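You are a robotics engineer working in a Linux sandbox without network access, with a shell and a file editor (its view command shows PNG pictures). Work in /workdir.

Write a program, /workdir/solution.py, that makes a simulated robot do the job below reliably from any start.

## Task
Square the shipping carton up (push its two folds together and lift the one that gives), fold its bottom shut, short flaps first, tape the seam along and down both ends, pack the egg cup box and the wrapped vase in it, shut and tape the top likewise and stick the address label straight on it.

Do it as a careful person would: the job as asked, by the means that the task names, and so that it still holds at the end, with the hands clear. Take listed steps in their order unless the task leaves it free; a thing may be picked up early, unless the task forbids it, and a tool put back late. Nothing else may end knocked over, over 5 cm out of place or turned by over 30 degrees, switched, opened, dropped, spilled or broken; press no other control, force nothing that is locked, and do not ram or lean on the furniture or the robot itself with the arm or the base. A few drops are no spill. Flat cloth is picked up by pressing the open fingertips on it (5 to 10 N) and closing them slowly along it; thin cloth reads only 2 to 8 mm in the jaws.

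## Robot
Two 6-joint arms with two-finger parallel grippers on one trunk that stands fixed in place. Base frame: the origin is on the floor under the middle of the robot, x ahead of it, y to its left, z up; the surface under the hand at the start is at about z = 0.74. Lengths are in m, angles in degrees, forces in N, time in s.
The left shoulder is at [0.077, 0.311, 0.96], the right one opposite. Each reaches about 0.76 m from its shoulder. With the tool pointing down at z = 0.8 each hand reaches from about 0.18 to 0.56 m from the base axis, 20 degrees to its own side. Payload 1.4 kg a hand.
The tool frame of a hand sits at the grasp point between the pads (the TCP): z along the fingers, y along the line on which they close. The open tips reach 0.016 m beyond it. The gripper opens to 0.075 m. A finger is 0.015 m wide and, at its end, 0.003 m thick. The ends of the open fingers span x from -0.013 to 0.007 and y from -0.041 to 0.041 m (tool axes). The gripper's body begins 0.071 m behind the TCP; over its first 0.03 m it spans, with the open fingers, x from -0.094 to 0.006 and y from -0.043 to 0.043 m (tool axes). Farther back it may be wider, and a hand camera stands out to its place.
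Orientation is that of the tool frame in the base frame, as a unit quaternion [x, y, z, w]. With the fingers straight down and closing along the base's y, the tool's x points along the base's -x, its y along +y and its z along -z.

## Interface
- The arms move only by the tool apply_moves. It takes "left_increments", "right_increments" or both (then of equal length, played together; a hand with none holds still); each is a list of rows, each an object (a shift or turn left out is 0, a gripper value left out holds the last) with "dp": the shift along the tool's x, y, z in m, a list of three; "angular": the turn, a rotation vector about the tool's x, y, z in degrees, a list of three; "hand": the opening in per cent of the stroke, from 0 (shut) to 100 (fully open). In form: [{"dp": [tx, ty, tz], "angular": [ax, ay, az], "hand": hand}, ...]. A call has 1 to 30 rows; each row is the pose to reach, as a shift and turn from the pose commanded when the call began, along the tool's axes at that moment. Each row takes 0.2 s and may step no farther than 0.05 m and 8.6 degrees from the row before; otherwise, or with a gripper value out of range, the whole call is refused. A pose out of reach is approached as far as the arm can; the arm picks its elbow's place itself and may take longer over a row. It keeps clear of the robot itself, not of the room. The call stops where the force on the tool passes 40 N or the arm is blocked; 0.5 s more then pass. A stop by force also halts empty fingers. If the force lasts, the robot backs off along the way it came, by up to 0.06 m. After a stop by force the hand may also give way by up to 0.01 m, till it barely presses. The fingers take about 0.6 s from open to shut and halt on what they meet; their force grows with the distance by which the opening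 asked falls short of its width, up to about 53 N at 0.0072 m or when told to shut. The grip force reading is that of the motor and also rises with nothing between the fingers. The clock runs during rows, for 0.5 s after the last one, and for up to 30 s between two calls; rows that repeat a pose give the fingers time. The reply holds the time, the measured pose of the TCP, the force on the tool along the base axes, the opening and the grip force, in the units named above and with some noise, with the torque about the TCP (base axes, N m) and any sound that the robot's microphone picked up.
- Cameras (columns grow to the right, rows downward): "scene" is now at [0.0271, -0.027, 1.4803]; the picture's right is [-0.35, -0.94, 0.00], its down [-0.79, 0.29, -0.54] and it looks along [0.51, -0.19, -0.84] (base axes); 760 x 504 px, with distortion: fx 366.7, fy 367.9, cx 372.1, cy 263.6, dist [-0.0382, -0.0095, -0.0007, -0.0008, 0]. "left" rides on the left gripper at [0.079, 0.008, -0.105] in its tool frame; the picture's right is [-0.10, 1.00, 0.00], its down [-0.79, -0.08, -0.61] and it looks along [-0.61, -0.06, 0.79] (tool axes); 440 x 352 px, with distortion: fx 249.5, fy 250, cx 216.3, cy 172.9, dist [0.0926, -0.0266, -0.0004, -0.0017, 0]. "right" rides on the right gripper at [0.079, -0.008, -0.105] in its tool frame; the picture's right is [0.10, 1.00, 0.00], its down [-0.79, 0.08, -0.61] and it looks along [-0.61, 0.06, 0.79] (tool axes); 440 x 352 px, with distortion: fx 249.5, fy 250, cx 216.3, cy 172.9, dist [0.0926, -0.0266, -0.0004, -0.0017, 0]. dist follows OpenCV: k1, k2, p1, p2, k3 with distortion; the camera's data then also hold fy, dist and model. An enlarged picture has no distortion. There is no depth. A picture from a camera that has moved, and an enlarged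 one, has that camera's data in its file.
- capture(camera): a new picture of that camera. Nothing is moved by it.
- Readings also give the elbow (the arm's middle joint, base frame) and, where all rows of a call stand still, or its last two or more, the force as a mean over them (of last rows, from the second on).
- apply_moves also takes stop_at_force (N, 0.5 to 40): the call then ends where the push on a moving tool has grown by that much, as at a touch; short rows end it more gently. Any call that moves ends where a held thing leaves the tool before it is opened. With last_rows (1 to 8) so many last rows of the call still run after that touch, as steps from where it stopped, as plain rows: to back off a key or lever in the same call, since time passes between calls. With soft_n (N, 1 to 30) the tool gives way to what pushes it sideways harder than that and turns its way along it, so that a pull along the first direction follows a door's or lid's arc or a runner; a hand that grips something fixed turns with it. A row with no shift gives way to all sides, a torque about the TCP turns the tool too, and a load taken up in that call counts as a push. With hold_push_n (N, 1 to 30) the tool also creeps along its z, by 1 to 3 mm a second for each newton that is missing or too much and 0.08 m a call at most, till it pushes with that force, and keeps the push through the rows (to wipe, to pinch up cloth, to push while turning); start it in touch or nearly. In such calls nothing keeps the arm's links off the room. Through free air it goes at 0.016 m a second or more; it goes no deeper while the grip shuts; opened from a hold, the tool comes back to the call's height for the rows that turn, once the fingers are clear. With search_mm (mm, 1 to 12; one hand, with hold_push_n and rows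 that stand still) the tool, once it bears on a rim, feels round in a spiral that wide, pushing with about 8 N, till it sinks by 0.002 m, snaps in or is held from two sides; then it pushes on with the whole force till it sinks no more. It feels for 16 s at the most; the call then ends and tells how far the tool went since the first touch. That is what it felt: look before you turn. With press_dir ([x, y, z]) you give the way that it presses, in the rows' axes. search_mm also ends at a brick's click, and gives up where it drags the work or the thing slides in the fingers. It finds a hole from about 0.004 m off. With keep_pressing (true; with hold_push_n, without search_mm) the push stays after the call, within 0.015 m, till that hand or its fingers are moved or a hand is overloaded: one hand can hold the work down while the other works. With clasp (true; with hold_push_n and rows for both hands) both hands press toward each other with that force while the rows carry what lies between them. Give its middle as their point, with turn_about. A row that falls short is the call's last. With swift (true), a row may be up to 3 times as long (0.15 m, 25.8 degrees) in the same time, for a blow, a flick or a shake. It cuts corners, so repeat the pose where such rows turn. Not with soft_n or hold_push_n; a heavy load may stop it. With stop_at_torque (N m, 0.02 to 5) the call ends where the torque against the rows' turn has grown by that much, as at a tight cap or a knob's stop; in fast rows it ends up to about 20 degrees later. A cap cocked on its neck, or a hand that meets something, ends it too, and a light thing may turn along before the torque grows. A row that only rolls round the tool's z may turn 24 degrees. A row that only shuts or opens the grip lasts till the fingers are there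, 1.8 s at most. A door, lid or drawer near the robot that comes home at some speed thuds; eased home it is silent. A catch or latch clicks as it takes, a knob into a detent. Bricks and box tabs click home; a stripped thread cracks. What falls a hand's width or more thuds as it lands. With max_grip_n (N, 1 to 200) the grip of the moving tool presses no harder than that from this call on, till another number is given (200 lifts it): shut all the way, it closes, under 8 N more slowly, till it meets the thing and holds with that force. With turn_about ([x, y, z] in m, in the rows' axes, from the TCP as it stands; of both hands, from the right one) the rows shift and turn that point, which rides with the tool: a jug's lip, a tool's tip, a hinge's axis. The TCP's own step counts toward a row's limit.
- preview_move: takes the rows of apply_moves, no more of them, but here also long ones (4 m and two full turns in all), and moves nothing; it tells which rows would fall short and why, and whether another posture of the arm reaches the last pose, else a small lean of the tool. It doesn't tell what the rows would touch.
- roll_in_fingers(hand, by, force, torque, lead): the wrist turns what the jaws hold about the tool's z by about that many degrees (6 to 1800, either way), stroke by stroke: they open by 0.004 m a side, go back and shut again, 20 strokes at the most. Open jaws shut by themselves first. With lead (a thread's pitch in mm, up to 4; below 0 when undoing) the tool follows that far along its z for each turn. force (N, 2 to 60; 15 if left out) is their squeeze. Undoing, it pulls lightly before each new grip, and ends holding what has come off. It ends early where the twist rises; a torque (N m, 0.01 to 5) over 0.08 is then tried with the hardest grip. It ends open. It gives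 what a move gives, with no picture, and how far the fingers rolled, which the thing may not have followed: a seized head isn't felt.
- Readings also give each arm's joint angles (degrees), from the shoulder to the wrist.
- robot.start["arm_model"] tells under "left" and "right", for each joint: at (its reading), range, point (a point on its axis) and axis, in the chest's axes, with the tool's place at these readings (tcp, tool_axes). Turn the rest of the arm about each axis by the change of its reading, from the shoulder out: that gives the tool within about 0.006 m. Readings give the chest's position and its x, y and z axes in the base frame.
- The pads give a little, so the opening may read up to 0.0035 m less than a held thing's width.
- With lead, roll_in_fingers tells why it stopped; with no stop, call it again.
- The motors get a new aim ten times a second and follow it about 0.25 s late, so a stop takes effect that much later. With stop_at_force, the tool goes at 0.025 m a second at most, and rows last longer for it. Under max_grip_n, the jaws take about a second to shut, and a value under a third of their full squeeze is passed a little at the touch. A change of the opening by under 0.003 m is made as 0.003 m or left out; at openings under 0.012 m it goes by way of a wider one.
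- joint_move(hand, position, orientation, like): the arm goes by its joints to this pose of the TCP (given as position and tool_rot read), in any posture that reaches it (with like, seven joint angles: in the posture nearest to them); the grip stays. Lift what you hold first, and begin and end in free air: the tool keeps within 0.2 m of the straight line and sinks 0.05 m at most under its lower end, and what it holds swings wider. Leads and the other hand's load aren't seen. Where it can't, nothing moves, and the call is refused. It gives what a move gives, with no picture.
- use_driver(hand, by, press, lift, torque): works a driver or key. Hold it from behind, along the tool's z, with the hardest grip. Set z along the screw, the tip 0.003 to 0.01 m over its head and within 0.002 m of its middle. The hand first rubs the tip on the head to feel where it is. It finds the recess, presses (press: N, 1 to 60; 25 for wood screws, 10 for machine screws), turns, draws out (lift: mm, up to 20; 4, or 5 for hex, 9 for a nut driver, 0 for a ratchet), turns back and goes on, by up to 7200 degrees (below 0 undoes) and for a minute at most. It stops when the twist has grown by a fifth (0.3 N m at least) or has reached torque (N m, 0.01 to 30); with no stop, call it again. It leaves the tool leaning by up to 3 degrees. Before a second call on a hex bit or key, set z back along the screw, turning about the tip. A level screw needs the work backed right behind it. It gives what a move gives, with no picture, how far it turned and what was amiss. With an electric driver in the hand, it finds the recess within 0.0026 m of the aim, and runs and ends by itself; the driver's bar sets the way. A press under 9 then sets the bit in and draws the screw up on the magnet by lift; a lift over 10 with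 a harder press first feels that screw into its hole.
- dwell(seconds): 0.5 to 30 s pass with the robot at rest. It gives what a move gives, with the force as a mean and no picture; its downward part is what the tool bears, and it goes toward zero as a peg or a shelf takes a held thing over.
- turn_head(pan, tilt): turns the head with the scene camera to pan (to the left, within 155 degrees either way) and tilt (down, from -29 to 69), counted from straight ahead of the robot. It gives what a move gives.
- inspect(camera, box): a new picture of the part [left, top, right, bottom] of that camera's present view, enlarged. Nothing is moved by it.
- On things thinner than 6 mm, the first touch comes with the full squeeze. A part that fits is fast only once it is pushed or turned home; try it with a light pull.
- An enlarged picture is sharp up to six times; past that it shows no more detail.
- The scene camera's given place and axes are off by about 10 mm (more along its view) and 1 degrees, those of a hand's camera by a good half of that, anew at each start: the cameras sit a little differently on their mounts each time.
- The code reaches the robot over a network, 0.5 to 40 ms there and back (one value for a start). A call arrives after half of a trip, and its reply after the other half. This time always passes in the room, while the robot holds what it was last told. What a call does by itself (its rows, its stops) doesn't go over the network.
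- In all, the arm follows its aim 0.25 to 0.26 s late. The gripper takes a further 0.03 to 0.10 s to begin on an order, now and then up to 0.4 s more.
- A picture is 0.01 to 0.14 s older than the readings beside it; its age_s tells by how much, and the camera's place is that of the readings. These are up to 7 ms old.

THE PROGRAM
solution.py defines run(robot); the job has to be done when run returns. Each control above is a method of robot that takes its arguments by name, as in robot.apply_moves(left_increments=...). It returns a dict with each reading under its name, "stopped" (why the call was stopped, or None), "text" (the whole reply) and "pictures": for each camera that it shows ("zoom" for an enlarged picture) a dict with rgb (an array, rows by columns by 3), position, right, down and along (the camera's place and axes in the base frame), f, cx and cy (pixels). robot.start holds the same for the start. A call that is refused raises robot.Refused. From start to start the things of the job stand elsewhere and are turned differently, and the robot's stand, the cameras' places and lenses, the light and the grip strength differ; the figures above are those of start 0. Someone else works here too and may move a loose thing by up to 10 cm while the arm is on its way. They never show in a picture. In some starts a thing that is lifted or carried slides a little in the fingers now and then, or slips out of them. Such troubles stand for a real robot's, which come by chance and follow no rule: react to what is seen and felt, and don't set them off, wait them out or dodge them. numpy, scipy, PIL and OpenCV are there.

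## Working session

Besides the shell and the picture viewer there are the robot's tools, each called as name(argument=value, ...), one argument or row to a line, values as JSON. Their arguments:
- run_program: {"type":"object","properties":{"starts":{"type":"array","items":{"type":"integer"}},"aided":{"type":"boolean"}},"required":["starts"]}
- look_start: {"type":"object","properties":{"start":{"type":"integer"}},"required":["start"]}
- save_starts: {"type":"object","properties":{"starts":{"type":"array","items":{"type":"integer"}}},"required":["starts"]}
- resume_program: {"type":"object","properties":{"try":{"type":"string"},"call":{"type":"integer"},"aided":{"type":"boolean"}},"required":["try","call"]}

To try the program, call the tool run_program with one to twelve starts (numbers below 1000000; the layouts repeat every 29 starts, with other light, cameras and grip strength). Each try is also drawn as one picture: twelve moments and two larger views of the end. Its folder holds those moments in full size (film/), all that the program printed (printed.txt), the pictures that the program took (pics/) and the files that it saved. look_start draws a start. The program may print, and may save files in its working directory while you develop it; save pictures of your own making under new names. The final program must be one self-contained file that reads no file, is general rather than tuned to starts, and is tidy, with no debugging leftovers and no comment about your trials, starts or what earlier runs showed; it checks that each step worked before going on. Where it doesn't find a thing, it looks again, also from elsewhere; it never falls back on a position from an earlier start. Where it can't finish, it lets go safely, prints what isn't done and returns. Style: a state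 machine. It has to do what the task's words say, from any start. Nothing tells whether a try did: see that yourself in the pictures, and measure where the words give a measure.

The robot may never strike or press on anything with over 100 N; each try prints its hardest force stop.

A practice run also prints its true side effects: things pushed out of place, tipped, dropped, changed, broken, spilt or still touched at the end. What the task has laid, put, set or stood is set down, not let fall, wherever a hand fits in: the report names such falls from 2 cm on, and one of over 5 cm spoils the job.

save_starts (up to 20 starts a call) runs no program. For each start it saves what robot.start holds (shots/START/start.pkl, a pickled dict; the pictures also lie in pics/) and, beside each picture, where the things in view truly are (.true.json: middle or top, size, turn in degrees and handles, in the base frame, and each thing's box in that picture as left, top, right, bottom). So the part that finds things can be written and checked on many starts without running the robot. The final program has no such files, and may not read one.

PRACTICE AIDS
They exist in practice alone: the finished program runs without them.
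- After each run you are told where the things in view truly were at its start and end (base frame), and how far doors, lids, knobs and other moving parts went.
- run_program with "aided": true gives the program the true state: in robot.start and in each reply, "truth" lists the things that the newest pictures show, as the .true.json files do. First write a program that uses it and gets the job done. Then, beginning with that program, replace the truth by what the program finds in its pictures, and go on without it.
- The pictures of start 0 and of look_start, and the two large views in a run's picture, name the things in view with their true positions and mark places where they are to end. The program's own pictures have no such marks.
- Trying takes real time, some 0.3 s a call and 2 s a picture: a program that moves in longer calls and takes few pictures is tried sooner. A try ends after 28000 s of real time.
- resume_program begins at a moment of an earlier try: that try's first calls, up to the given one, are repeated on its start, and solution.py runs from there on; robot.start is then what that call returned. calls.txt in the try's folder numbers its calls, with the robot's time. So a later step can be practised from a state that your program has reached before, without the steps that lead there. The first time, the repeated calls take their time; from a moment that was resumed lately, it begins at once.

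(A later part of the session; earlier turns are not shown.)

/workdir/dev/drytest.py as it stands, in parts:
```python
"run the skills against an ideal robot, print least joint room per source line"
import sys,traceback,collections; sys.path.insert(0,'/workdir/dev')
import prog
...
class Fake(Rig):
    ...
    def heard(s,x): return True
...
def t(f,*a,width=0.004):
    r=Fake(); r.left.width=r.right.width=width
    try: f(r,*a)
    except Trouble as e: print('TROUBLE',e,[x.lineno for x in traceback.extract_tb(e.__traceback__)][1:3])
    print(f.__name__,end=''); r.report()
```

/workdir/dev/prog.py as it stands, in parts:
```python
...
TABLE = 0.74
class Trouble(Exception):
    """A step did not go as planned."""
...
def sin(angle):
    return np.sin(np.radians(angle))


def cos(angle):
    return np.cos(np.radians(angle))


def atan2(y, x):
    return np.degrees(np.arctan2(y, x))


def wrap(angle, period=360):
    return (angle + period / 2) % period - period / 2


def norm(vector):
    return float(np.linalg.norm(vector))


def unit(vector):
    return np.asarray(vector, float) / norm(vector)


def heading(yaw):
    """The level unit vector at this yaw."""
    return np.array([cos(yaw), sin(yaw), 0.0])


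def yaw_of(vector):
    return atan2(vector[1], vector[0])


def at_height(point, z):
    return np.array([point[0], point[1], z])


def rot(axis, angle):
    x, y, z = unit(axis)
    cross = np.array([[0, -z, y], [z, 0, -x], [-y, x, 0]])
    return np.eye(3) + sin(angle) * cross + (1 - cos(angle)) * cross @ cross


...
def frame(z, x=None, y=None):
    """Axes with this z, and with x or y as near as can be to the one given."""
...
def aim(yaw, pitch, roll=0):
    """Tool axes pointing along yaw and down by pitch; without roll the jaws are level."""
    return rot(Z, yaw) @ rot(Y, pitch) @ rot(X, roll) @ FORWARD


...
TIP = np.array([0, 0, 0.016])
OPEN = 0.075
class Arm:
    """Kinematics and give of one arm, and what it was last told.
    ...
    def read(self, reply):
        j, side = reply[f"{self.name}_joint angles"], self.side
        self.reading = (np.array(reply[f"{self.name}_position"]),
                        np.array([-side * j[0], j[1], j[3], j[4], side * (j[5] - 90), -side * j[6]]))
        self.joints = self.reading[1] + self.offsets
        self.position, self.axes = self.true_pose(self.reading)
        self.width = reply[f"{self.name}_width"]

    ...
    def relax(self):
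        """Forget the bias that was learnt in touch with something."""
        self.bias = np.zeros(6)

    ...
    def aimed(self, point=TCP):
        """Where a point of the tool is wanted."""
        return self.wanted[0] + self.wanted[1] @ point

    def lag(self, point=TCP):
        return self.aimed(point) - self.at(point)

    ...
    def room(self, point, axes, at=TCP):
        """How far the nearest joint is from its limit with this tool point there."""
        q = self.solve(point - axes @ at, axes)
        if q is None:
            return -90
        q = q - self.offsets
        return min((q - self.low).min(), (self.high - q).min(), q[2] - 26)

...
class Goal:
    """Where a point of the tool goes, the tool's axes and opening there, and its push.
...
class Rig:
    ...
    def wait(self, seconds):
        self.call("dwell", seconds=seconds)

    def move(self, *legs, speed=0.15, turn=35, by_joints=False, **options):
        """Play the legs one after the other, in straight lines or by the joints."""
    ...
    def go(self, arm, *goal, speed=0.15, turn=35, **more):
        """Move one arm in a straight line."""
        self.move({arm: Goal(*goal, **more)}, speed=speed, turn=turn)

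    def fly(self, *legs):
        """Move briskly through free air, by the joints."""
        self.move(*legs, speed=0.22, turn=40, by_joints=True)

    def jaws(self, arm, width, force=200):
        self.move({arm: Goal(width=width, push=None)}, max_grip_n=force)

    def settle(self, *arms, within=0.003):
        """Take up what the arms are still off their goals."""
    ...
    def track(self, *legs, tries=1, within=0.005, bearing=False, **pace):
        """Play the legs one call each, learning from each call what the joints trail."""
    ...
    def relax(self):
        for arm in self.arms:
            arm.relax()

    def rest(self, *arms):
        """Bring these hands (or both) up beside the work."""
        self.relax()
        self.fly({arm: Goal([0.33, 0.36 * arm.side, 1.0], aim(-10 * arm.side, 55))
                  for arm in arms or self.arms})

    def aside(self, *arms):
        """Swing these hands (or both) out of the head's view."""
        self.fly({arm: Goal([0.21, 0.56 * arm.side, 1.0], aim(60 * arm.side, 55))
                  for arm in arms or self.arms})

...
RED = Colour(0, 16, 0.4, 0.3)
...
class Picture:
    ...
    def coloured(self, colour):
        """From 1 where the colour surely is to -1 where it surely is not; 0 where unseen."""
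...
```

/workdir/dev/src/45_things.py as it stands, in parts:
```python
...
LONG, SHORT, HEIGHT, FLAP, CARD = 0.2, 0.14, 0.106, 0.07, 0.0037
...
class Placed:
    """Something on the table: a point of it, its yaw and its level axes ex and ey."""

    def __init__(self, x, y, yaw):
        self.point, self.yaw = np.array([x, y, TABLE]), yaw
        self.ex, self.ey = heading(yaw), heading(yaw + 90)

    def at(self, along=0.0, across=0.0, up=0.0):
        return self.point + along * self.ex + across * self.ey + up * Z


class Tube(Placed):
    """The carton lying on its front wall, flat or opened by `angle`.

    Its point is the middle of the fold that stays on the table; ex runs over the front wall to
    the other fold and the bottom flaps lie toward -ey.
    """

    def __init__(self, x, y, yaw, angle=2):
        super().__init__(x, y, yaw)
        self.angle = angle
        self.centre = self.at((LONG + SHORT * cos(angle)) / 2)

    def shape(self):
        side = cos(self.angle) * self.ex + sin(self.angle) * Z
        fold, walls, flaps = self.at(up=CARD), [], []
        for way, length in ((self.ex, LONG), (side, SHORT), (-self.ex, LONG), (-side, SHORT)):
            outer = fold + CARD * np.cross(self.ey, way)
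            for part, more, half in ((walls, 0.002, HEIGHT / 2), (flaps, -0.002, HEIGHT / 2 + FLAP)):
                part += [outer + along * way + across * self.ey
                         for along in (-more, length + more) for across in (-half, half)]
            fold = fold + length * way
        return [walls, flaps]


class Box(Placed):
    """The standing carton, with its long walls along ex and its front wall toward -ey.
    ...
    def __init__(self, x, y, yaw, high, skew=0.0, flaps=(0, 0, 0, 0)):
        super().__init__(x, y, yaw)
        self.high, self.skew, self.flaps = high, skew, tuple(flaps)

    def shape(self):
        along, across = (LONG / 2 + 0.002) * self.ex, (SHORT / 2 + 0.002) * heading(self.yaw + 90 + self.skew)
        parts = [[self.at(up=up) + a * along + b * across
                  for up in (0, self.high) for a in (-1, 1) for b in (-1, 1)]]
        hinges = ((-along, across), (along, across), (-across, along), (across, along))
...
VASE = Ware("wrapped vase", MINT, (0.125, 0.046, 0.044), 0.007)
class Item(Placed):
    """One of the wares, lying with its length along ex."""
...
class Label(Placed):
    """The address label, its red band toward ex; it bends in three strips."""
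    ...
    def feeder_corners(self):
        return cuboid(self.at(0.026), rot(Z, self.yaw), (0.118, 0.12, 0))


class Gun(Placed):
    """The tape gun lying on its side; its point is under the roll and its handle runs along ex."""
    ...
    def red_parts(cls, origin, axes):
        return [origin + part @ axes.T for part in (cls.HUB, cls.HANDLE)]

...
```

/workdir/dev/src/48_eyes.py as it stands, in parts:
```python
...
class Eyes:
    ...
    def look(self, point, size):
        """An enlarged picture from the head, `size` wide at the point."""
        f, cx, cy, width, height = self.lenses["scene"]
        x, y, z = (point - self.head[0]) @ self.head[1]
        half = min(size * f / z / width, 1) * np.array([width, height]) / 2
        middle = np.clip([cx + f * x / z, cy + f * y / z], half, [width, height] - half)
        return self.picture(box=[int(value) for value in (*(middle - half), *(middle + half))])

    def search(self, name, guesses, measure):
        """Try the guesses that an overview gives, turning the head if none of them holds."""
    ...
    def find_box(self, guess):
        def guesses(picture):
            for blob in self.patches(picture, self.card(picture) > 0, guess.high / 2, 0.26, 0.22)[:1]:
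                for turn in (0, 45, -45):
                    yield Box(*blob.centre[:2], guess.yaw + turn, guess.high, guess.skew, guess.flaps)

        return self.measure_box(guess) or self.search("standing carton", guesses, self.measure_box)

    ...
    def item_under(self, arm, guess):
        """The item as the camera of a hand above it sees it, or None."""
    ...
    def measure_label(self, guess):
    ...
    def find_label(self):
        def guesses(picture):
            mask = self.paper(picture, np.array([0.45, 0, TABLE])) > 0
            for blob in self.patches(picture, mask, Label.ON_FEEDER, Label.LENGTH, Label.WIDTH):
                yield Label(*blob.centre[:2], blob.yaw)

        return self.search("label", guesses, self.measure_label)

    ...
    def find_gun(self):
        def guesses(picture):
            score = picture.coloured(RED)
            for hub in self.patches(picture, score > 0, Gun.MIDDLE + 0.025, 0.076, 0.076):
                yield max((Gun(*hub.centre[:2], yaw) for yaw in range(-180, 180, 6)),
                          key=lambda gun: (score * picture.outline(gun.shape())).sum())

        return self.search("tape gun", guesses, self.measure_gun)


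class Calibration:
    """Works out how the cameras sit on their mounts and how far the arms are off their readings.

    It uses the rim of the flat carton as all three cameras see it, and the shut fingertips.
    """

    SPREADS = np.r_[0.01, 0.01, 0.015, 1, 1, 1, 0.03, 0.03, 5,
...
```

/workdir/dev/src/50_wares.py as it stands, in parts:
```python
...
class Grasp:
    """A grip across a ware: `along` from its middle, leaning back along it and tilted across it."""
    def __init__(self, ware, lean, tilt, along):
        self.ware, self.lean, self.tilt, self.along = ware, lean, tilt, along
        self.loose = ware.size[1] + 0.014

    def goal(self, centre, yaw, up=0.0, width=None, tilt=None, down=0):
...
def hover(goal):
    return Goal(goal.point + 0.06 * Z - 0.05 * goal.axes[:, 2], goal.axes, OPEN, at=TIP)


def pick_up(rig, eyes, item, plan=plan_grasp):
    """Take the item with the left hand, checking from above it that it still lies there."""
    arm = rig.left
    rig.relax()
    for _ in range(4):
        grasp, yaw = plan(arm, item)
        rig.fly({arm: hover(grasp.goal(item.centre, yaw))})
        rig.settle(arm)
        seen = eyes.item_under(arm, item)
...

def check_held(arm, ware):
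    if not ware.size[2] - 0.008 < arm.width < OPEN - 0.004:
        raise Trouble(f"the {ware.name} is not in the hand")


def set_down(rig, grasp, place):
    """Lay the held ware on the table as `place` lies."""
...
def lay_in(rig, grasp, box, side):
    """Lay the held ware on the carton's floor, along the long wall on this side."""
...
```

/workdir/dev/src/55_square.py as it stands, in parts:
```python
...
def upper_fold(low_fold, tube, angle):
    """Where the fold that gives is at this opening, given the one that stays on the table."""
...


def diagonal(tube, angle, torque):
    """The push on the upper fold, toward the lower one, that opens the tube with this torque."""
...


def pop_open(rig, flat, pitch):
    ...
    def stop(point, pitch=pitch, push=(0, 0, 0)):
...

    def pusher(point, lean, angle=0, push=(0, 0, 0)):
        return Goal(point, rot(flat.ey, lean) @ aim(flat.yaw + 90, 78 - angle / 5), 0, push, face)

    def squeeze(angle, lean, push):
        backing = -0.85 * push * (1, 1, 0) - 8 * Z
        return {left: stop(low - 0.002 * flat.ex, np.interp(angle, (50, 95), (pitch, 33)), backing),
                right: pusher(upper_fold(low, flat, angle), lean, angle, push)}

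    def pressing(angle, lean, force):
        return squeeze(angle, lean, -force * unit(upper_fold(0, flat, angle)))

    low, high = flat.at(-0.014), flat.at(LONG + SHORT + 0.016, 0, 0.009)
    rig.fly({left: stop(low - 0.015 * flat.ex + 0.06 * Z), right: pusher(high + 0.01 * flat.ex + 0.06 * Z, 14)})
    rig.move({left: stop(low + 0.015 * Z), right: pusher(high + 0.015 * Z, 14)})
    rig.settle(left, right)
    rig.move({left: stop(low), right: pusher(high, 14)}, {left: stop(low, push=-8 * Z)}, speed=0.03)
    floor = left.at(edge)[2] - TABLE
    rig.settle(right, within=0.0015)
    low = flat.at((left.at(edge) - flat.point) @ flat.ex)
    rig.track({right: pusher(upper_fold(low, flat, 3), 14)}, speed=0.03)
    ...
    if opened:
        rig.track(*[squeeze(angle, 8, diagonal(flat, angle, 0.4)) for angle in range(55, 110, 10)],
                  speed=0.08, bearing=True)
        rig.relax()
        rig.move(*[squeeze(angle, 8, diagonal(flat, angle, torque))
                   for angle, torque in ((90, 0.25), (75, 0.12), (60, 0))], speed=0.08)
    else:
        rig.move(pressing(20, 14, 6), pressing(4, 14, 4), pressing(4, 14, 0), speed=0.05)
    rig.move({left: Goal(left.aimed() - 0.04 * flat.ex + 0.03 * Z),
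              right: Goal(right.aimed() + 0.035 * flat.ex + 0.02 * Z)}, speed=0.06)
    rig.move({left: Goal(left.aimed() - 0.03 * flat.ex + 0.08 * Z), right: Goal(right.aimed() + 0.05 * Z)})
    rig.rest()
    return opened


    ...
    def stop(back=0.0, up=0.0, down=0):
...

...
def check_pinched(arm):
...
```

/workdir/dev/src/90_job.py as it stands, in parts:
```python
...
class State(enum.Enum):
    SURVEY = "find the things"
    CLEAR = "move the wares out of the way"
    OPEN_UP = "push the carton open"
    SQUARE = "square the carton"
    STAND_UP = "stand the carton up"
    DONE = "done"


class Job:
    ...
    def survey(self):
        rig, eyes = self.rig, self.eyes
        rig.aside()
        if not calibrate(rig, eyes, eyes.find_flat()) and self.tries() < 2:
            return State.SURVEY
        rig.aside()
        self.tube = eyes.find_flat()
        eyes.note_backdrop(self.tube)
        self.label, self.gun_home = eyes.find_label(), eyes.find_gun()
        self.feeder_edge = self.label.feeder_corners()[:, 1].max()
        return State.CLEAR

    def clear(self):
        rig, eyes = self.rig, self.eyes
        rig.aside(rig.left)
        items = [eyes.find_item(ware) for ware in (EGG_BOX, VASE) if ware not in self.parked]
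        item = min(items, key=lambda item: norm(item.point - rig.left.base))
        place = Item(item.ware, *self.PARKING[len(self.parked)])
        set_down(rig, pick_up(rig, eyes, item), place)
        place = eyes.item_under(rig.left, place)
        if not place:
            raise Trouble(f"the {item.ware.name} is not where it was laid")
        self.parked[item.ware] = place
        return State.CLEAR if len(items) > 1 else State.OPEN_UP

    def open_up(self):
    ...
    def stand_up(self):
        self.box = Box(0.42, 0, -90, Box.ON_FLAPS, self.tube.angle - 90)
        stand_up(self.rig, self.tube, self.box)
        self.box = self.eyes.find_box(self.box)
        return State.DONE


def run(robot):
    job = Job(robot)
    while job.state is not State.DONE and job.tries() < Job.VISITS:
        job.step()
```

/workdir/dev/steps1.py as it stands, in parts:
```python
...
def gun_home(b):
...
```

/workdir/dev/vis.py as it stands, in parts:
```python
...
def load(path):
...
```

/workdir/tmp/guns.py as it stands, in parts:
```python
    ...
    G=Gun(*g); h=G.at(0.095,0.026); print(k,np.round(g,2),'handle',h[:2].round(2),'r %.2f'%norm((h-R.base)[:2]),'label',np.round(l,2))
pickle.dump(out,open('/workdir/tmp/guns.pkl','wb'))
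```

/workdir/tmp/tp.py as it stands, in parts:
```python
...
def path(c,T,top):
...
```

```bash
cd /workdir; python3 - <<'EOF'
p='/workdir/dev/src/55_square.py'; s=open(p).read()
i=s.index('    low, high = flat.at(-0.014)'); j=s.index('    rig.move({left: Goal(left.aimed() - 0.04')
s=s[:i]+'''    low, high = flat.at(-0.016), flat.at(LONG + SHORT + 0.016, 0, 0.012)
    rig.fly({left: stop(low - 0.015 * flat.ex + 0.06 * Z), right: pusher(high + 0.06 * Z, 16)})
    rig.move({left: stop(low + 0.02 * Z), right: pusher(high + 0.02 * Z, 16)})
    rig.settle(left, right)
    rig.move({left: stop(low), right: pusher(high, 16)},
             {left: stop(low, push=-8 * Z), right: pusher(high, 16, push=-2 * Z)}, speed=0.03)
    high = at_height(high, right.at(face)[2] + 0.002)
    low = flat.at((left.at(edge) - flat.point) @ flat.ex, 0, high[2] - TABLE - 0.012)
    rig.move({right: pusher(high + 0.004 * Z, 16)}, speed=0.03)
    rig.track({right: pusher(high, 16)}, {right: pusher(upper_fold(low, flat, 4), 16)}, speed=0.03)
    rig.move(pressing(4, 16, 5))
    rig.move(pressing(20, 16, 6), speed=0.04)
    lifted = right.at(face)[2]
    if lifted < TABLE + 0.025:
        raise Trouble("the fold does not lift")
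    for lean in (16, 9, 2, 22):
        rig.move(pressing(20, lean, 21), turn=10)
        if right.at(face)[2] > lifted + 0.008:
            break
    rig.move(pressing(28, 16, 17), pressing(37, 15, 12), pressing(48, 14, 9), speed=0.04)
    opened = norm(right.at(face) - left.at(edge)) < LONG + SHORT - 0.02
    if opened:
        rig.track(*[squeeze(angle, 20 - angle / 7, diagonal(flat, angle, 0.42)) for angle in range(58, 110, 10)],
                  speed=0.08, bearing=True)
        rig.relax()
        rig.move(*[squeeze(angle, 8, diagonal(flat, angle, torque))
                   for angle, torque in ((90, 0.25), (75, 0.12), (60, 0))], speed=0.08)
    else:
        rig.move(pressing(20, 16, 6), pressing(4, 16, 4), pressing(4, 16, 0), speed=0.05)
'''+s[j:]
s=s.replace("return {left: stop(low - 0.002 * flat.ex, np.interp","return {left: stop(at_height(low - 0.002 * flat.ex, TABLE), np.interp")
s=s.replace("aim(flat.yaw + 90, 78 - angle / 5)","aim(flat.yaw + 90, 82 - angle / 5)")
open(p,'w').write(s)

p='/workdir/dev/src/50_wares.py'; s=open(p).read()
s=s.replace("goal.point + 0.06 * Z - 0.05 * goal.axes[:, 2]","goal.point + goal.axes @ (0.02, 0, -0.11)")
s=s.replace("Goal(goal.point + goal.axes @ (0.02, 0, -0.11), goal.axes","Goal(goal.point + goal.axes @ (0.02, 0, -0.11), goal.axes")
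i=s.index('def pick_up('); j=s.index('def check_held')
s=s[:i]+'''def take_hold(rig, eyes, item, plan):
    """Close the left hand on the item, after checking from above it that it still lies there."""
    arm = rig.left
    rig.relax()
    for _ in range(4):
        grasp, yaw = plan(arm, item)
        rig.fly({arm: hover(grasp.goal(item.centre, yaw))})
        rig.settle(arm)
        seen = eyes.item_under(arm, item)
        if not seen:
            raise Trouble(f"the {item.ware.name} is no longer there")
        if norm(seen.point - item.point) < 0.015 and abs(wrap(seen.yaw - yaw, 180)) < 6:
            break
        item = seen
    else:
        raise Trouble(f"the {item.ware.name} keeps moving")
    centre = (item.centre + seen.centre) / 2
    above = grasp.goal(centre, yaw, width=OPEN)
    above.point = above.point - 0.045 * above.axes[:, 2]
    rig.move({arm: above}, speed=0.1)
    rig.settle(arm)
    rig.track({arm: grasp.goal(centre, yaw, width=OPEN)}, speed=0.05)
    if arm.lag() @ arm.axes[:, 2] > 0.015:
        raise Trouble(f"the fingers landed on the {item.ware.name}")
    rig.track({arm: grasp.goal(centre, yaw, width=grasp.loose)})
    rig.jaws(arm, 0, force=20 if grasp.firm else 6)
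    check_held(arm, item.ware)
    return grasp


def lift(rig, grasp):
    arm = rig.left
    arm.weight = 1
    rig.go(arm, arm.aimed() + 0.07 * Z - 0.04 * arm.wanted[1][:, 2], speed=0.1)
    check_held(arm, grasp.ware)


def draw_nearer(rig):
    """Slide what the left hand holds toward its shoulder and let go of it."""
    arm = rig.left
    way = unit((arm.base - arm.position) * (1, 1, 0))
    rig.track(*[{arm: Goal(arm.aimed() + far * way, push=0.7 * way - Z)} for far in (0.03, 0.06, 0.09)],
              speed=0.05, bearing=True)
    rig.jaws(arm, OPEN)
    rig.relax()
    rig.move({arm: hover(Goal(arm.aimed(TIP), arm.wanted[1]))}, speed=0.1)


'''+s[j:]
s=s.replace("        self.loose = ware.size[1] + 0.014\n","        self.loose, self.firm = ware.size[1] + 0.014, abs(tilt) <= 20\n")
open(p,'w').write(s)

p='/workdir/dev/src/45_things.py'; s=open(p).read()
s=s.replace('''    def shape(self):
        return self.red_parts(self.at(up=self.MIDDLE), rot(Z, self.yaw))
''','''    def __init__(self, x, y, yaw):
        super().__init__(x, y, yaw)
        self.centre = self.at(0.035, 0.009)

    def shape(self):
        return self.red_parts(self.at(up=self.MIDDLE), rot(Z, self.yaw))


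class HeldGun:
    """The tape gun in the tool's axes: how far out its roll is, how deep it sits, how it has swung."""

    OUT = 0.084

    def __init__(self, out=OUT, deep=0.0, swing=0.0):
        self.values, self.swing = (out, deep, swing), rot(Y, swing)
        self.origin, self.axes = deep * Z + self.swing @ (out, -0.024, 0), self.swing @ np.diag([-1, 1, -1])
        self.roller = self.origin + self.axes @ Gun.ROLLER

    def shape(self, arm):
        return Gun.red_parts(arm.at(self.origin), arm.axes @ self.axes)
''')
open(p,'w').write(s)

p='/workdir/dev/src/48_eyes.py'; s=open(p).read()
s=s.replace('''        return self.search("tape gun", guesses, self.measure_gun)
''','''        return self.search("tape gun", guesses, self.measure_gun)

    def gun_in_hand(self, arm, guess):
        """How the hand holds the tape gun, or None if it is not seen there."""
        picture = self.look(arm.at(guess.origin / 2), 0.45)
        fit = picture.fit(picture.coloured(RED), lambda *values: HeldGun(*values).shape(arm),
                          guess.values, (0.015, 0.005, 6), prior=10)
        return HeldGun(*fit.values) if fit.fill > 0.4 and fit.spill < 0.25 else None
''')
open(p,'w').write(s)
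EOF
cat > dev/src/60_flaps.py <<'EOF'
# ------------------------------------------------------------------- skills: the standing carton

def fold_short_flaps(rig, box, hold):
    """Bend both short flaps far in, so that they spring back level; the lesser angle reached."""
    point = np.array([0.003, 0, 0.016])

    def hinge(arm):
        return box.at(-arm.side * LONG / 2, -arm.side * 0.004, box.high)

    def tips(angle, force=0.0, off=0.0, up=0.0):
        pitch, leg = np.interp(angle, (0, 90, 130), (40, 55, 60)), {}
        for arm in rig.arms:
            inward = arm.side * box.ex
            along, onto = sin(angle) * inward + cos(angle) * Z, cos(angle) * inward - sin(angle) * Z
            axes = frame(cos(14) * (cos(pitch) * inward - sin(pitch) * Z) + sin(14) * box.ey,
                         x=-sin(pitch) * inward - cos(pitch) * Z)
            leg[arm] = Goal(hinge(arm) + 0.045 * along - (0.004 + off) * onto + up * Z, axes, 0, force * onto, point)
        return leg

    rig.fly(tips(0, 0, 0.05, 0.04))
    rig.move(tips(0, 0, 0.02))
    rig.settle(*rig.arms)
    rig.move(tips(0), speed=0.04)
    rig.track(*[tips(angle, force) for angle, force in (
        (10, 1), (20, 1.5), (30, 2), (45, 2), (60, 2.5), (75, 3), (90, 3), (105, 3), (120, 3.5), (135, 4),
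        (150, 4.5), (150, 4.5))], speed=0.04)
    rig.wait(hold)
    reached = min(atan2(arm.side * (arm.at(point) - hinge(arm)) @ box.ex, (arm.at(point) - hinge(arm))[2]) % 360
                  for arm in rig.arms)
    rig.relax()
    rig.move(tips(130, 2), tips(110, 1), tips(90), tips(70, 0, 0.02), tips(30, 0, 0.05, 0.04), speed=0.08)
    rig.rest()
    return reached


def swivel(rig, box, to):
    """Pinch the upright back flap and slide the carton round till it stands as `to` does."""
    arm = rig.left

    def pinch(part, up=0.0, width=None):
        place = box.toward(to, part)
        return {arm: Goal(place.at(-0.03, SHORT / 2 + 0.0015, box.high + 0.05 + up), aim(place.yaw, 45), width)}

    rig.fly(pinch(0, 0.07, 0.053))
    rig.settle(arm)
    rig.track(pinch(0), speed=0.08)
    rig.settle(arm)
    rig.jaws(arm, 0, force=20)
    check_pinched(arm)
    rig.move(*[pinch(part) for part in np.linspace(0, 1, 7)[1:]], speed=0.08, turn=25)
    rig.settle(arm)
    rig.jaws(arm, 0.045)
    rig.move(pinch(1, 0.07))
    rig.rest(arm)


def fold_long_flaps(rig, box, hold):
    """Fold both long flaps down on the short ones; how far above the hinges the higher tip stayed."""
    def tips(inward, up, force=0.0):
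        angle = max(0, atan2(inward, up))
        return {arm: Goal(box.at(0, arm.side * (0.075 + 0.002 * cos(angle) - inward), box.high + 0.003 + up),
                          aim(box.yaw - 48 * arm.side, 35), 0,
                          -force * (arm.side * cos(angle) * box.ey + sin(angle) * Z), TIP) for arm in rig.arms}

    rig.fly(tips(-0.04, 0.1))
    rig.move(tips(-0.025, 0.046))
    rig.settle(*rig.arms)
    rig.track(tips(-0.01, 0.046), tips(0, 0.046), speed=0.04)
    rig.track(tips(0.008, 0.046, 3), tips(0.02, 0.045, 5), tips(0.032, 0.04, 5.5), tips(0.041, 0.031, 5.5),
              tips(0.047, 0.021, 5.5), tips(0.049, 0.011, 5.5), tips(0.049, 0.002, 6), tries=2, speed=0.04)
    rig.move(tips(0.049, 0, 8))
    rig.wait(hold)
    short = max(arm.at(TIP)[2] for arm in rig.arms) - TABLE - box.high
    rig.relax()
    rig.move(tips(0.046, 0.012, 2), tips(0.04, 0.03), tips(0.02, 0.06), tips(-0.04, 0.09), speed=0.08)
    rig.rest()
    return short


def swing(rig, box, to, force):
    """Take the shut carton between two fingertips and slide it round till it stands as `to` does."""
    def tips(part, off=0.0, press=0.0, up=0.0):
        place = box.toward(to, part)
        return {arm: Goal(place.at(0, arm.side * (0.0765 + off), box.high - 0.055 + up),
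                          aim(place.yaw - 58 * arm.side, 40), 0, -arm.side * press * place.ey, TIP)
                for arm in rig.arms}

    rig.fly(tips(0, 0.05, 0, 0.1))
    rig.move(tips(0, 0.025))
    rig.settle(*rig.arms)
    rig.move(tips(0), tips(0, 0, force), speed=0.04)
    rig.track(*[tips(part, 0, force) for part in (0.25, 0.5, 0.75, 1, 1)], speed=0.06, turn=20, bearing=True)
    rig.move(tips(1), tips(1, 0.025), speed=0.05)
    rig.relax()
    rig.move(tips(1, 0.05, 0, 0.1))
    rig.rest()


def turn_over(rig, box):
    """Lift the carton between two fingertips on its long walls and roll it onto its taped bottom."""
    def tips(high, angle, off=0.0, force=0.0):
        way = cos(50) * box.ex - sin(50) * Z
        return {arm: Goal(box.at(0, arm.side * (0.0745 + off), high),
                          frame(sin(12) * way - arm.side * cos(12) * box.ey,
                                x=cos(325 - angle) * box.ex + sin(325 - angle) * Z),
                          0, force * (0.047 * Z - arm.side * box.ey), TIP) for arm in rig.arms}

    before, after, force = 0.106, 0.075, 9.5
    rig.fly(tips(0.21, 0, 0.05))
    rig.move(tips(before + 0.02, 0, 0.025), tips(before, 0, 0.015))
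    rig.settle(*rig.arms)
    rig.move(tips(before, 0), tips(before, 0, 0, force), speed=0.04)
    rig.move(*[tips(high, angle, 0, force) for high, angle in (
        (0.13, 0), (0.155, 30), (0.155, 90), (0.15, 150), (0.125, 180), (after + 0.015, 180))], speed=0.06, turn=25)
    rig.move(tips(after - 0.002, 180, 0, force), tips(after, 180), tips(after, 180, 0.02), speed=0.04)
    rig.move(tips(after + 0.03, 175, 0.04), tips(0.2, 120, 0.05))
    rig.rest()


EOF
cat > dev/src/70_tape.py <<'EOF'
# ------------------------------------------------------------------------------- skills: taping

def lower_tip(width):
    return np.array([0, -width / 2, 0.016])


def at_handle(gun, tilt=42, lean=0):
    """The open hand across the gun's handle, its lower fingertip down by the table."""
    axes = frame(cos(lean) * (sin(tilt) * gun.ey - cos(tilt) * Z) + sin(lean) * gun.ex, x=-gun.ex)
    point = gun.at(0.095, 0.016 + 0.014 * sin(tilt), 0.013 - 0.014 * cos(tilt) + 0.008 * abs(sin(lean)))
    return Goal(point, axes, OPEN, at=lower_tip(OPEN))


def can_lift(arm, gun, room=5):
    goal = at_handle(gun)
    return arm.room(goal.point, goal.axes, goal.at) >= room


def grip_handle(rig, gun, goal, force):
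    arm = rig.right

    def short_of(back, up):
        return {arm: Goal(goal.point - back * gun.ey + up * Z, goal.axes, OPEN, at=goal.at)}

    rig.fly({arm: Goal([0.5, -0.38, 0.98], aim(0, 45), OPEN)}, short_of(0.07, 0.085))
    rig.move(short_of(0.03, 0.02), speed=0.1)
    rig.settle(arm)
    rig.track(short_of(0.022, 0.004), short_of(0.01, 0.001), short_of(0, 0), tries=2, within=0.003, speed=0.04)
    rig.move(*[{arm: Goal(goal.point, width=width, push=-3 * Z, at=lower_tip(width))}
               for width in (0.066, 0.057, 0.048, 0.042)], speed=0.02)
    rig.jaws(arm, 0, force)
    if not 0.016 < arm.width < 0.048:
        raise Trouble("the fingers missed the tape gun's handle")


def leave_handle(rig, gun):
    arm = rig.right
    point = arm.aimed(lower_tip(0.04)) + 0.002 * Z
    rig.move(*[{arm: Goal(point, width=width, at=lower_tip(width))} for width in (0.045, 0.055, 0.065, OPEN)],
             speed=0.03, max_grip_n=200)
    rig.move(*[{arm: Goal(arm.aimed() - back * gun.ey + up * Z)}
               for back, up in ((0.025, 0.008), (0.065, 0.08), (0.16, 0.18))], speed=0.1)
    rig.rest(arm)


def slide_gun(rig, gun, to):
    """Take the handle lightly, with a hand as flat as the reach needs, and slide the gun to `to`."""
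    arm = rig.right
    for tilt, lean in itertools.product(range(42, 76, 3), (0, 10, -10, 20, -20)):
        start, end = at_handle(gun, tilt, lean), at_handle(to, tilt, lean)
        if all(arm.room(goal.point, goal.axes, goal.at) >= 4 for goal in (start, end)):
            break
    else:
        raise Trouble("the tape gun is out of reach")
    grip_handle(rig, gun, start, 5)
    rig.go(arm, end.point, end.axes, push=1.3 * unit(end.point - start.point) - Z, at=lower_tip(0.042), speed=0.05)
    rig.go(arm)
    leave_handle(rig, to)


def lift_gun(rig, gun):
    arm = rig.right
    grip_handle(rig, gun, at_handle(gun), 200)
    start = arm.aimed()
    arm.weight, arm.weight_at = 3.7, np.array([0.085, -0.018, 0.005])
    rig.go(arm, start + 0.07 * Z - 0.025 * gun.ey, speed=0.06)
    rig.go(arm, start + 0.15 * Z - 0.07 * gun.ey, speed=0.08)
    rig.fly({arm: Goal([0.5, -0.25, 1.05], aim(40, 0))})
    if not 0.016 < arm.width < 0.03:
        raise Trouble("the tape gun does not sit in the hand")


def lay_gun(rig, held, place):
    """Stand the gun on the edge of its roll, let it sink onto its side and let go."""
    arm = rig.right
    goal = at_handle(place)
    end = goal.point - goal.axes @ lower_tip(0.042) + (held.values[0] - HeldGun.OUT) * place.ex
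    while arm.room(end, goal.axes) < 3:
        end = end + 0.005 * unit((arm.base - end) * (1, 1, 0))
    rig.relax()
    rig.fly({arm: Goal([0.45, -0.3, 1.08], aim(30, 0))}, {arm: Goal(end + 0.14 * Z - 0.07 * place.ey, goal.axes)})
    rig.settle(arm)
    rig.go(arm, end + 0.085 * Z - 0.04 * place.ey, speed=0.06)
    rig.settle(arm)
    rig.go(arm, end + 0.062 * Z - 0.04 * place.ey, speed=0.03)
    arm.weight = 0
    arm.relax()
    rig.go(arm, push=Z)
    rig.jaws(arm, 0, force=6)
    rig.go(arm, end + 0.03 * Z - 0.015 * place.ey, push=0.5 * Z, speed=0.03)
    rig.go(arm, end, speed=0.03)
    leave_handle(rig, place)


class Taping:
    """Rolls tape up the carton's far end, along the seam and down the near end, feeling for the edges.

    The left hand holds the long flaps down, first ahead of the roller and then behind it.
    """

    RADIUS = 0.0125

    def __init__(self, rig, box, held):
        self.rig, self.box, self.held = rig, box, held

    def roller(self, along, up, lean=0, ahead=0.0, down=0.0):
        """The roller's axle along the seam and above it, the gun leaning ahead and pushing."""
        box = self.box
        return {self.rig.right: Goal(box.at(along, 0, box.high + 0.001 + up),
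                                     aim(box.yaw + 90, 0, -lean) @ self.held.swing.T,
                                     push=-ahead * box.ex - down * Z, at=self.held.roller)}

    def where(self):
        offset = self.rig.right.at(self.held.roller) - self.box.at(up=self.box.high + 0.001)
        return offset @ self.box.ex, offset[2]

    def roll(self, *legs, speed=0.03):
        self.rig.track(*legs, speed=speed, turn=20, bearing=True)

    def hold(self, along, across, axes, width):
        rig, arm, point = self.rig, self.rig.left, self.box.at(along, across, self.box.high + 0.003)
        for up in (0.075, 0.04):
            rig.go(arm, point + up * Z, axes, width, at=TIP)
            rig.settle(arm)
        rig.move({arm: Goal(point + 0.015 * Z, at=TIP)}, {arm: Goal(point, push=-14 * Z, at=TIP)}, speed=0.04)

    def unhold(self):
        arm = self.rig.left
        self.rig.move({arm: Goal(at=TIP)}, {arm: Goal(arm.aimed() + 0.04 * Z)})
        arm.relax()

    def approach(self):
        self.hold(-0.05, 0, aim(self.box.yaw, 50), 0.045)
        self.rig.move(self.roller(0.155, 0.04), by_joints=True)
        self.rig.settle(self.rig.right)

    def up_the_end(self):
        rig, depth = self.rig, 0.048
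        rig.track(self.roller(0.145, -depth), speed=0.08)
        rig.settle(rig.right)
        rig.move(self.roller(0.1155, -depth), self.roller(0.1155, -depth, 0, 4), speed=0.03)
        self.roll(self.roller(self.where()[0], -depth, 0, 4.5))
        wall = self.where()[0]
        if abs(wall - 0.1155) > 0.025:
            raise Trouble("the roller does not find the carton's end")
        for up in (-0.036, -0.024, *np.arange(-0.012, 0.045, 0.005)):
            self.roll(self.roller(wall, up, 0, 4.5))
            if self.where()[0] < wall - 0.008:
                break
        else:
            raise Trouble("the roller does not find the carton's edge")
        along, up = self.where()
        along, up = min(along, wall - 0.028), max(up, self.RADIUS)
        rig.move(self.roller(along, up), self.roller(along - 0.003, up, 0, 0, 3),
                 self.roller(along - 0.008, up, 0, 0, 7), speed=0.03)
        self.roll(*[self.roller(step, up, 0, 0, 7) for step in np.linspace(along - 0.008, 0.015, 4)[1:]], speed=0.04)

    def along_the_seam(self):
        box, axes, up = self.box, aim(self.box.yaw - 33, 40), self.where()[1]
        self.unhold()
        self.rig.go(self.rig.left, box.at(0.04, 0.2, box.high + 0.06), axes, 0, at=TIP)
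        self.roll(*[self.roller(along, up, lean, 0, 7)
                    for along, lean in ((-0.01, 12), (-0.035, 25), (-0.06, 38), (-0.083, 50))], speed=0.04)
        self.hold(0.055, 0.01, axes, 0)

    def down_the_end(self):
        rig = self.rig
        edge, top = self.where()
        rig.move(self.roller(edge, top, 55, 0, 4))
        for along in np.arange(edge - 0.006, -0.16, -0.006):
            self.roll(self.roller(along, top, 55, 0, 4))
            if self.where()[1] < top - 0.009:
                break
        along = self.where()[0] - 0.003
        rig.move(self.roller(along, top - 0.02, 55, 0, 2), self.roller(along, top - 0.03, 55, -1, 1),
                 self.roller(along, top - 0.033, 55, -4.5), speed=0.03)
        along, up = self.where()
        if up > top - 0.02:
            raise Trouble("the roller does not get over the carton's edge")
        self.roll(*[self.roller(along, step, 58, -5)
                    for step in np.linspace(up, top - self.RADIUS - 0.072, 5)[1:]])

    def cut(self):
        """Lean the gun back till its blade takes the tape, and lift both hands off."""
        rig, (along, up) = self.rig, self.where()
        bias = rig.right.bias
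        rig.heard("snap")
        for lean in (50, 44, 38, 32, 25, 18):
            self.roll(self.roller(along, up, lean, -5))
            if rig.heard("snap"):
                break
        rig.right.bias = bias
        rig.move(self.roller(along, up, lean), self.roller(along - 0.04, up + 0.01, lean), speed=0.04)
        self.unhold()
        rig.go(rig.left, rig.left.aimed() + 0.15 * Y + 0.04 * Z)
        rig.rest(rig.left)
        rig.move(self.roller(along - 0.04, 0.06, 20), speed=0.1)


EOF
cat > dev/src/80_label.py <<'EOF'
# ---------------------------------------------------------------------------- skills: the label

PINCH = 0.014
FIRST_CREASE = np.array([0, 0, 0.016 - PINCH + Label.STRIP])


def under_label(width):
    """The point of the lower finger on which the label's edge lies."""
    return np.array([0, -width / 2, 0.016 - PINCH])


def raised(far_end, place, angle):
    """Where the crease beside the fingers is, with the label's far end down and the rest raised."""
    return far_end - 2 * Label.STRIP * (cos(angle) * place.ex - sin(angle) * Z)


def peel_label(rig, label):
    """Lift the label's overhanging end with one finger, pinch it and peel the rest off the feeder."""
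    arm, width = rig.right, 0.042
    crease = label.centre - Label.STRIP / 2 * label.ex

    def edge(angle, slack=0.0):
        return crease - (Label.STRIP - slack) * (cos(angle) * label.ex - sin(angle) * Z)

    for pitch in range(40, 80, 5):
        axes = aim(label.yaw, pitch, 90)
        if min(arm.room(edge(0) + up * Z - 0.015 * label.ex, axes) for up in (0, 0.09)) > 5:
            break
    rig.fly({arm: Goal(edge(0) + 0.09 * Z, axes, width, at=under_label(width))})
    rig.go(arm, edge(0) - 0.022 * label.ex + 0.02 * Z, at=under_label(width))
    rig.settle(arm)
    rig.track(*[{arm: Goal(edge(0) - back * label.ex - 0.005 * Z, at=under_label(width))} for back in (0.02, 0)],
              speed=0.04)
    rig.settle(arm, within=0.002)
    rig.track(*[{arm: Goal(edge(pitch * part), at=under_label(width))} for part in (0.33, 0.66, 0.9)], speed=0.03)
    rig.move(*[{arm: Goal(edge(pitch * 0.9), width=width, at=under_label(width))} for width in (0.03, 0.02, 0.01, 0)],
             speed=0.02, max_grip_n=20)
    rig.wait(1)
    far_end = label.centre + (Label.LENGTH / 2 + 0.004) * label.ex
    rig.move(*[{arm: Goal(raised(far_end, label, angle), at=FIRST_CREASE)} for angle in (15, 30, 45)], speed=0.04)
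    rig.go(arm, arm.aimed() + 0.06 * Z, speed=0.08)


def lay_label(rig, place):
    """Lay the label down from its far end on, pin it with the left hand and let go of it."""
    left, right = rig.arms
    far_end = place.centre + Label.LENGTH / 2 * place.ex

    def lowered(angle, up=0.0):
        return {right: Goal(raised(far_end, place, angle) + up * Z, aim(place.yaw, 35, 90), at=FIRST_CREASE)}

    rig.move(lowered(45, 0.06), by_joints=True)
    rig.track(lowered(45, 0.012), speed=0.06)
    rig.settle(right, within=0.002)
    rig.track(lowered(45), lowered(30, -0.002), lowered(15, -0.004), lowered(0, -0.003), speed=0.03)
    press_on(rig, place, 0.035)
    tip = right.aimed(TIP)
    rig.move(*[{right: Goal(tip, width=width, at=lower_tip(width))} for width in (0.008, 0.016, 0.024)],
             speed=0.03, max_grip_n=200)
    rig.go(right, right.aimed() - 0.035 * place.ex + 0.005 * Z, speed=0.03)
    rig.go(right, right.aimed() - 0.02 * place.ex + 0.08 * Z)
    right.relax()
    rig.rest(right)
    for along in (0, -0.04):
        press_on(rig, place, along)
    rig.move({left: Goal(at=TIP)}, {left: Goal(left.aimed() + 0.05 * Z)})
    rig.rest(left)


def press_on(rig, place, along):
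    arm, point = rig.left, place.centre + along * place.ex
    rig.go(arm, arm.aimed() + 0.015 * Z)
    rig.fly({arm: Goal(point + 0.03 * Z, aim(place.yaw - 55, 55), 0, at=TIP)})
    rig.settle(arm)
    rig.move({arm: Goal(point, at=TIP)}, {arm: Goal(point, push=-6 * Z, at=TIP)}, speed=0.04)


EOF
python3 - <<'EOF'
p='/workdir/dev/src/45_things.py'; s=open(p).read()
s=s.replace('''        return self.point + along * self.ex + across * self.ey + up * Z
''','''        return self.point + along * self.ex + across * self.ey + up * Z

    def toward(self, other, part):
        """The place this part of the way to another one."""
        point = self.point + part * (other.point - self.point)
        return Placed(*point[:2], self.yaw + part * wrap(other.yaw - self.yaw))

    def near(self, other, shift, turn):
        return norm(other.point - self.point) < shift and abs(wrap(other.yaw - self.yaw)) < turn
''')
s=s.replace('''        self.high, self.skew, self.flaps = high, skew, tuple(flaps)
''','''        self.high, self.skew, self.flaps = high, skew, tuple(flaps)

    def changed(self, place=None, flaps=None):
        place = place or self
        return Box(*place.point[:2], place.yaw, self.high, self.skew, flaps or self.flaps)
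''')
open(p,'w').write(s)

p='/workdir/dev/src/90_job.py'; s=open(p).read()
s=s.replace('''    DONE = "done"
''','''    FOLD_SHORT = "fold the short flaps"
    FOLD_LONG = "fold the long flaps"
    TAKE_GUN = "take the tape gun"
    TAPE = "tape the seam"
    LAY_GUN = "lay the tape gun down"
    TURN_OVER = "turn the carton over"
    PACK = "pack the wares"
    LABEL = "stick the label on"
    TIDY = "put the tape gun back"
    DONE = "done"
''')
s=s.replace('''        place = Item(item.ware, *self.PARKING[len(self.parked)])
        set_down(rig, pick_up(rig, eyes, item), place)
''','''        place = Item(item.ware, *self.PARKING[len(self.parked)])
        grasp = take_hold(rig, eyes, item, plan_grasp)
        if not grasp.firm:
            draw_nearer(rig)
            return State.CLEAR
        lift(rig, grasp)
        set_down(rig, grasp, place)
''')
s=s.replace('''        place = eyes.item_under(rig.left, place)
        if not place:
''','''        seen = eyes.item_under(rig.left, place)
        if not seen or norm(seen.point - place.point) > 0.03:
''').replace("self.parked[item.ware] = place","self.parked[item.ware] = seen")
i=s.index("        self.box = self.eyes.find_box(self.box)\n        return State.DONE")
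j=s.index("def run(robot)")
s=s[:i]+'''        return State.FOLD_SHORT

    def bring(self, place, slide, *more):
        """Slide the standing carton to this place, unless it is there."""
        for _ in range(3):
            self.box = self.eyes.find_box(self.box)
            if self.box.near(place, 0.02, 7):
                return
            before, self.box = self.box, self.box.changed(place)
            slide(self.rig, before, place, *more)
        self.box = self.eyes.find_box(self.box)

    def fold_short(self):
        self.bring(Placed(0.42, 0.01, -90), swivel)
        reached = fold_short_flaps(self.rig, self.box, 15)
        self.box = self.box.changed(flaps=(90, 90, 0, 0))
        return State.FOLD_LONG if reached > 125 else State.FOLD_SHORT

    def fold_long(self):
        self.bring(Placed(0.42, 0.03, -33), swivel)
        short = fold_long_flaps(self.rig, self.box, 10)
        self.box = self.box.changed(flaps=(90, 90, 53, 53))
        return State.TAKE_GUN if short < 0.02 else State.FOLD_LONG

    def take_gun(self):
        rig, eyes = self.rig, self.eyes
        self.box = eyes.find_box(self.box)
        rig.aside(rig.right)
        self.gun = eyes.find_gun()
        rig.rest(rig.right)
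        if not can_lift(rig.right, self.gun):
            way = unit((rig.right.base - self.gun.at(0.095)) * (1, 1, 0))
            turn = np.clip(wrap(yaw_of(way) + 90 - self.gun.yaw), -10, 10)
            nearer = (Gun(*(self.gun.at(0.095) + far * way - 0.095 * heading(self.gun.yaw + turn))[:2],
                          self.gun.yaw + turn) for far in np.arange(0.01, 0.3, 0.005))
            slide_gun(rig, self.gun, next(gun for gun in nearer if can_lift(rig.right, gun, 14)))
            return State.TAKE_GUN
        lift_gun(rig, self.gun)
        self.held = HeldGun()
        return State.TAPE

    def tape(self):
        taping = Taping(self.rig, self.box, self.held)
        taping.approach()
        self.held = taping.held = self.eyes.gun_in_hand(self.rig.right, self.held) or self.held
        taping.up_the_end()
        taping.along_the_seam()
        taping.down_the_end()
        taping.cut()
        self.box = self.box.changed(flaps=(90, 90, 90, 90))
        return State.LAY_GUN

    def lay_gun(self):
        lay_gun(self.rig, self.held, self.gun)
        return State.TURN_OVER if self.bottom_up else State.LABEL

    def turn_over(self):
        self.bring(Placed(0.425, 0.14, 18), swing, 3)
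        turn_over(self.rig, self.box)
        self.box = Box(*self.box.point[:2], self.box.yaw, Box.ON_BOTTOM)
        self.bottom_up = False
        return State.PACK

    def pack(self):
        rig, eyes = self.rig, self.eyes
        self.box = eyes.find_box(self.box)
        ware = list(self.parked)[-1]
        grasp = take_hold(rig, eyes, self.parked[ware], packing_grasp)
        lift(rig, grasp)
        lay_in(rig, grasp, self.box, -1 if len(self.parked) > 1 else 1)
        del self.parked[ware]
        return State.PACK if self.parked else State.FOLD_SHORT

    def label(self):
        rig, eyes = self.rig, self.eyes
        self.bring(Placed(0.45, 0.02, 22), swing, 4.5)
        rig.aside(rig.right)
        label = eyes.find_label()
        rig.rest(rig.right)
        peel_label(rig, label)
        place = Label(*self.box.at(0, -0.02)[:2], self.box.yaw, self.box.high + 0.001)
        lay_label(rig, place)
        print(vars(eyes.measure_label(place)))
        return State.TIDY

    def tidy(self):
        rig = self.rig
        rig.aside(rig.right)
        gun = self.eyes.find_gun()
        rig.rest(rig.right)
        if norm(gun.centre - self.gun_home.centre) < 0.03 and abs(wrap(gun.yaw - self.gun_home.yaw)) < 20:
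            return State.DONE
        slide_gun(rig, gun, self.gun_home)
        return State.TIDY


'''+s[j:]
s=s.replace("self.label, self.gun_home = eyes.find_label(), eyes.find_gun()","self.gun_home = eyes.find_gun()").replace("self.label.feeder_corners()","eyes.find_label().feeder_corners()")
open(p,'w').write(s)
EOF
cat > tmp/d1.py <<'EOF'
import sys; sys.path.insert(0,'/workdir/dev')
from drytest import *
for y in(0.25,0.285): t(pop_open,Tube(0.42,y,-90),50)
for high in(0.179,0.11):
    print(high)
    t(fold_short_flaps,Box(0.42,0.01,-90,high),1)
    t(swivel,Box(0.42,0.01,-90,high),Placed(0.42,0.03,-33))
    t(fold_long_flaps,Box(0.42,0.03,-33,high),1)
    def tape(r,box,held):
        r.fly({r.right:Goal([0.5,-0.25,1.05],aim(40,0))}); T=Taping(r,box,held); T.approach(); w=T.where
        T.where=lambda:(w()[0]-0.01*(w()[1]>0.01 and w()[0]>0.11),w()[1]-0.01*(w()[0]<-0.112))
        T.up_the_end(); T.along_the_seam(); T.down_the_end(); T.cut()
    for out in(0.084,0.11): t(tape,Box(0.42,0.03,-33,high),HeldGun(out))
t(swing,Box(0.42,0.03,-33,0.179),Placed(0.425,0.14,18),3)
t(turn_over,Box(0.425,0.14,18,0.179))
for side in(1,-1): t(lay_in,Grasp(VASE,15,0,0.015),Box(0.41,0.15,17,0.11),side,width=0.046)
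t(swivel,Box(0.41,0.15,17,0.11),Placed(0.42,0.01,-90))
t(swing,Box(0.42,0.03,-33,0.11),Placed(0.45,0.02,22),3)
for l in((0.32,-0.35,14),(0.514,-0.329,-7),(0.35,-0.25,-32),(0.44,-0.28,32),(0.35,-0.27,-25),(0.49,-0.21,6)): t(peel_label,Label(*l))
t(lay_label,Label(0.457,0.0,22,0.111))
import pickle
for k,(g,l) in pickle.load(open('/workdir/tmp/guns.pkl','rb')).items():
    G=Gun(*g)
    if can_lift(Arm('right'),G): t(lift_gun,G,width=0.022); t(lay_gun,HeldGun(),G,width=0.022)
    else: print(k,'far'); t(slide_gun,G,Gun(G.point[0]-0.07,G.point[1],G.yaw),width=0.03)
EOF
dev/build.sh; python3 tmp/d1.py | grep -v "   \[\]$" | cut -c1-260
```

```text
pop_open   [(('pop_open', 1353, 'l'), (3, 3))]
0.179
swivel   [(('swivel', 1486, 'l'), (-2, 0))]
tape   [(('roll', 1679, 'r'), (1, 0)), (('down_the_end', 1730, 'r'), (1, 0)), (('down_the_end', 1736, 'r'), (1, 0)), (('cut', 1754, 'r'), (1, 0)), (('cut', 1758, 'r'), (1, 0))]
tape   [(('roll', 1679, 'r'), (1, 0)), (('down_the_end', 1730, 'r'), (1, 0)), (('down_the_end', 1736, 'r'), (1, 0)), (('cut', 1754, 'r'), (1, 0)), (('cut', 1758, 'r'), (1, 0))]
0.11
tape   [(('roll', 1679, 'r'), (1, 0)), (('down_the_end', 1730, 'r'), (1, 0)), (('down_the_end', 1736, 'r'), (1, 0)), (('cut', 1754, 'r'), (1, 0)), (('cut', 1758, 'r'), (1, 0))]
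tape   [(('roll', 1679, 'r'), (1, 0)), (('down_the_end', 1730, 'r'), (1, 0)), (('down_the_end', 1736, 'r'), (1, 0)), (('cut', 1754, 'r'), (1, 0)), (('cut', 1758, 'r'), (1, 0))]
turn_over   [(('turn_over', 1551, 'l'), (1, 5)), (('turn_over', 1552, 'l'), (1, 5)), (('turn_over', 1558, 'l'), (6, 4))]
peel_label   [(('peel_label', 1789, 'r'), (1, 5)), (('peel_label', 1790, 'r'), (1, 5)), (('peel_label', 1792, 'r'), (1, 5)), (('peel_label', 1795, 'r'), (5, 5)), (('peel_label', 1796, 'r'), (4, 5)), (('peel_label', 1800, 'r'), (6, 5))]
peel_label   [(('peel_label', 1789, 'r'), (1, 5)), (('peel_label', 1790, 'r'), (1, 5)), (('peel_label', 1792, 'r'), (1, 5)), (('peel_label', 1795, 'r'), (5, 5)), (('peel_label', 1796, 'r'), (3, 5)), (('peel_label', 1800, 'r'), (5, 5))]
0 far
2 far
22 far
TROUBLE the tape gun is out of reach [1615]
26 far
slide_gun   [(('grip_handle', 1589, 'r'), (5, 0))]
3 far
4 far
```

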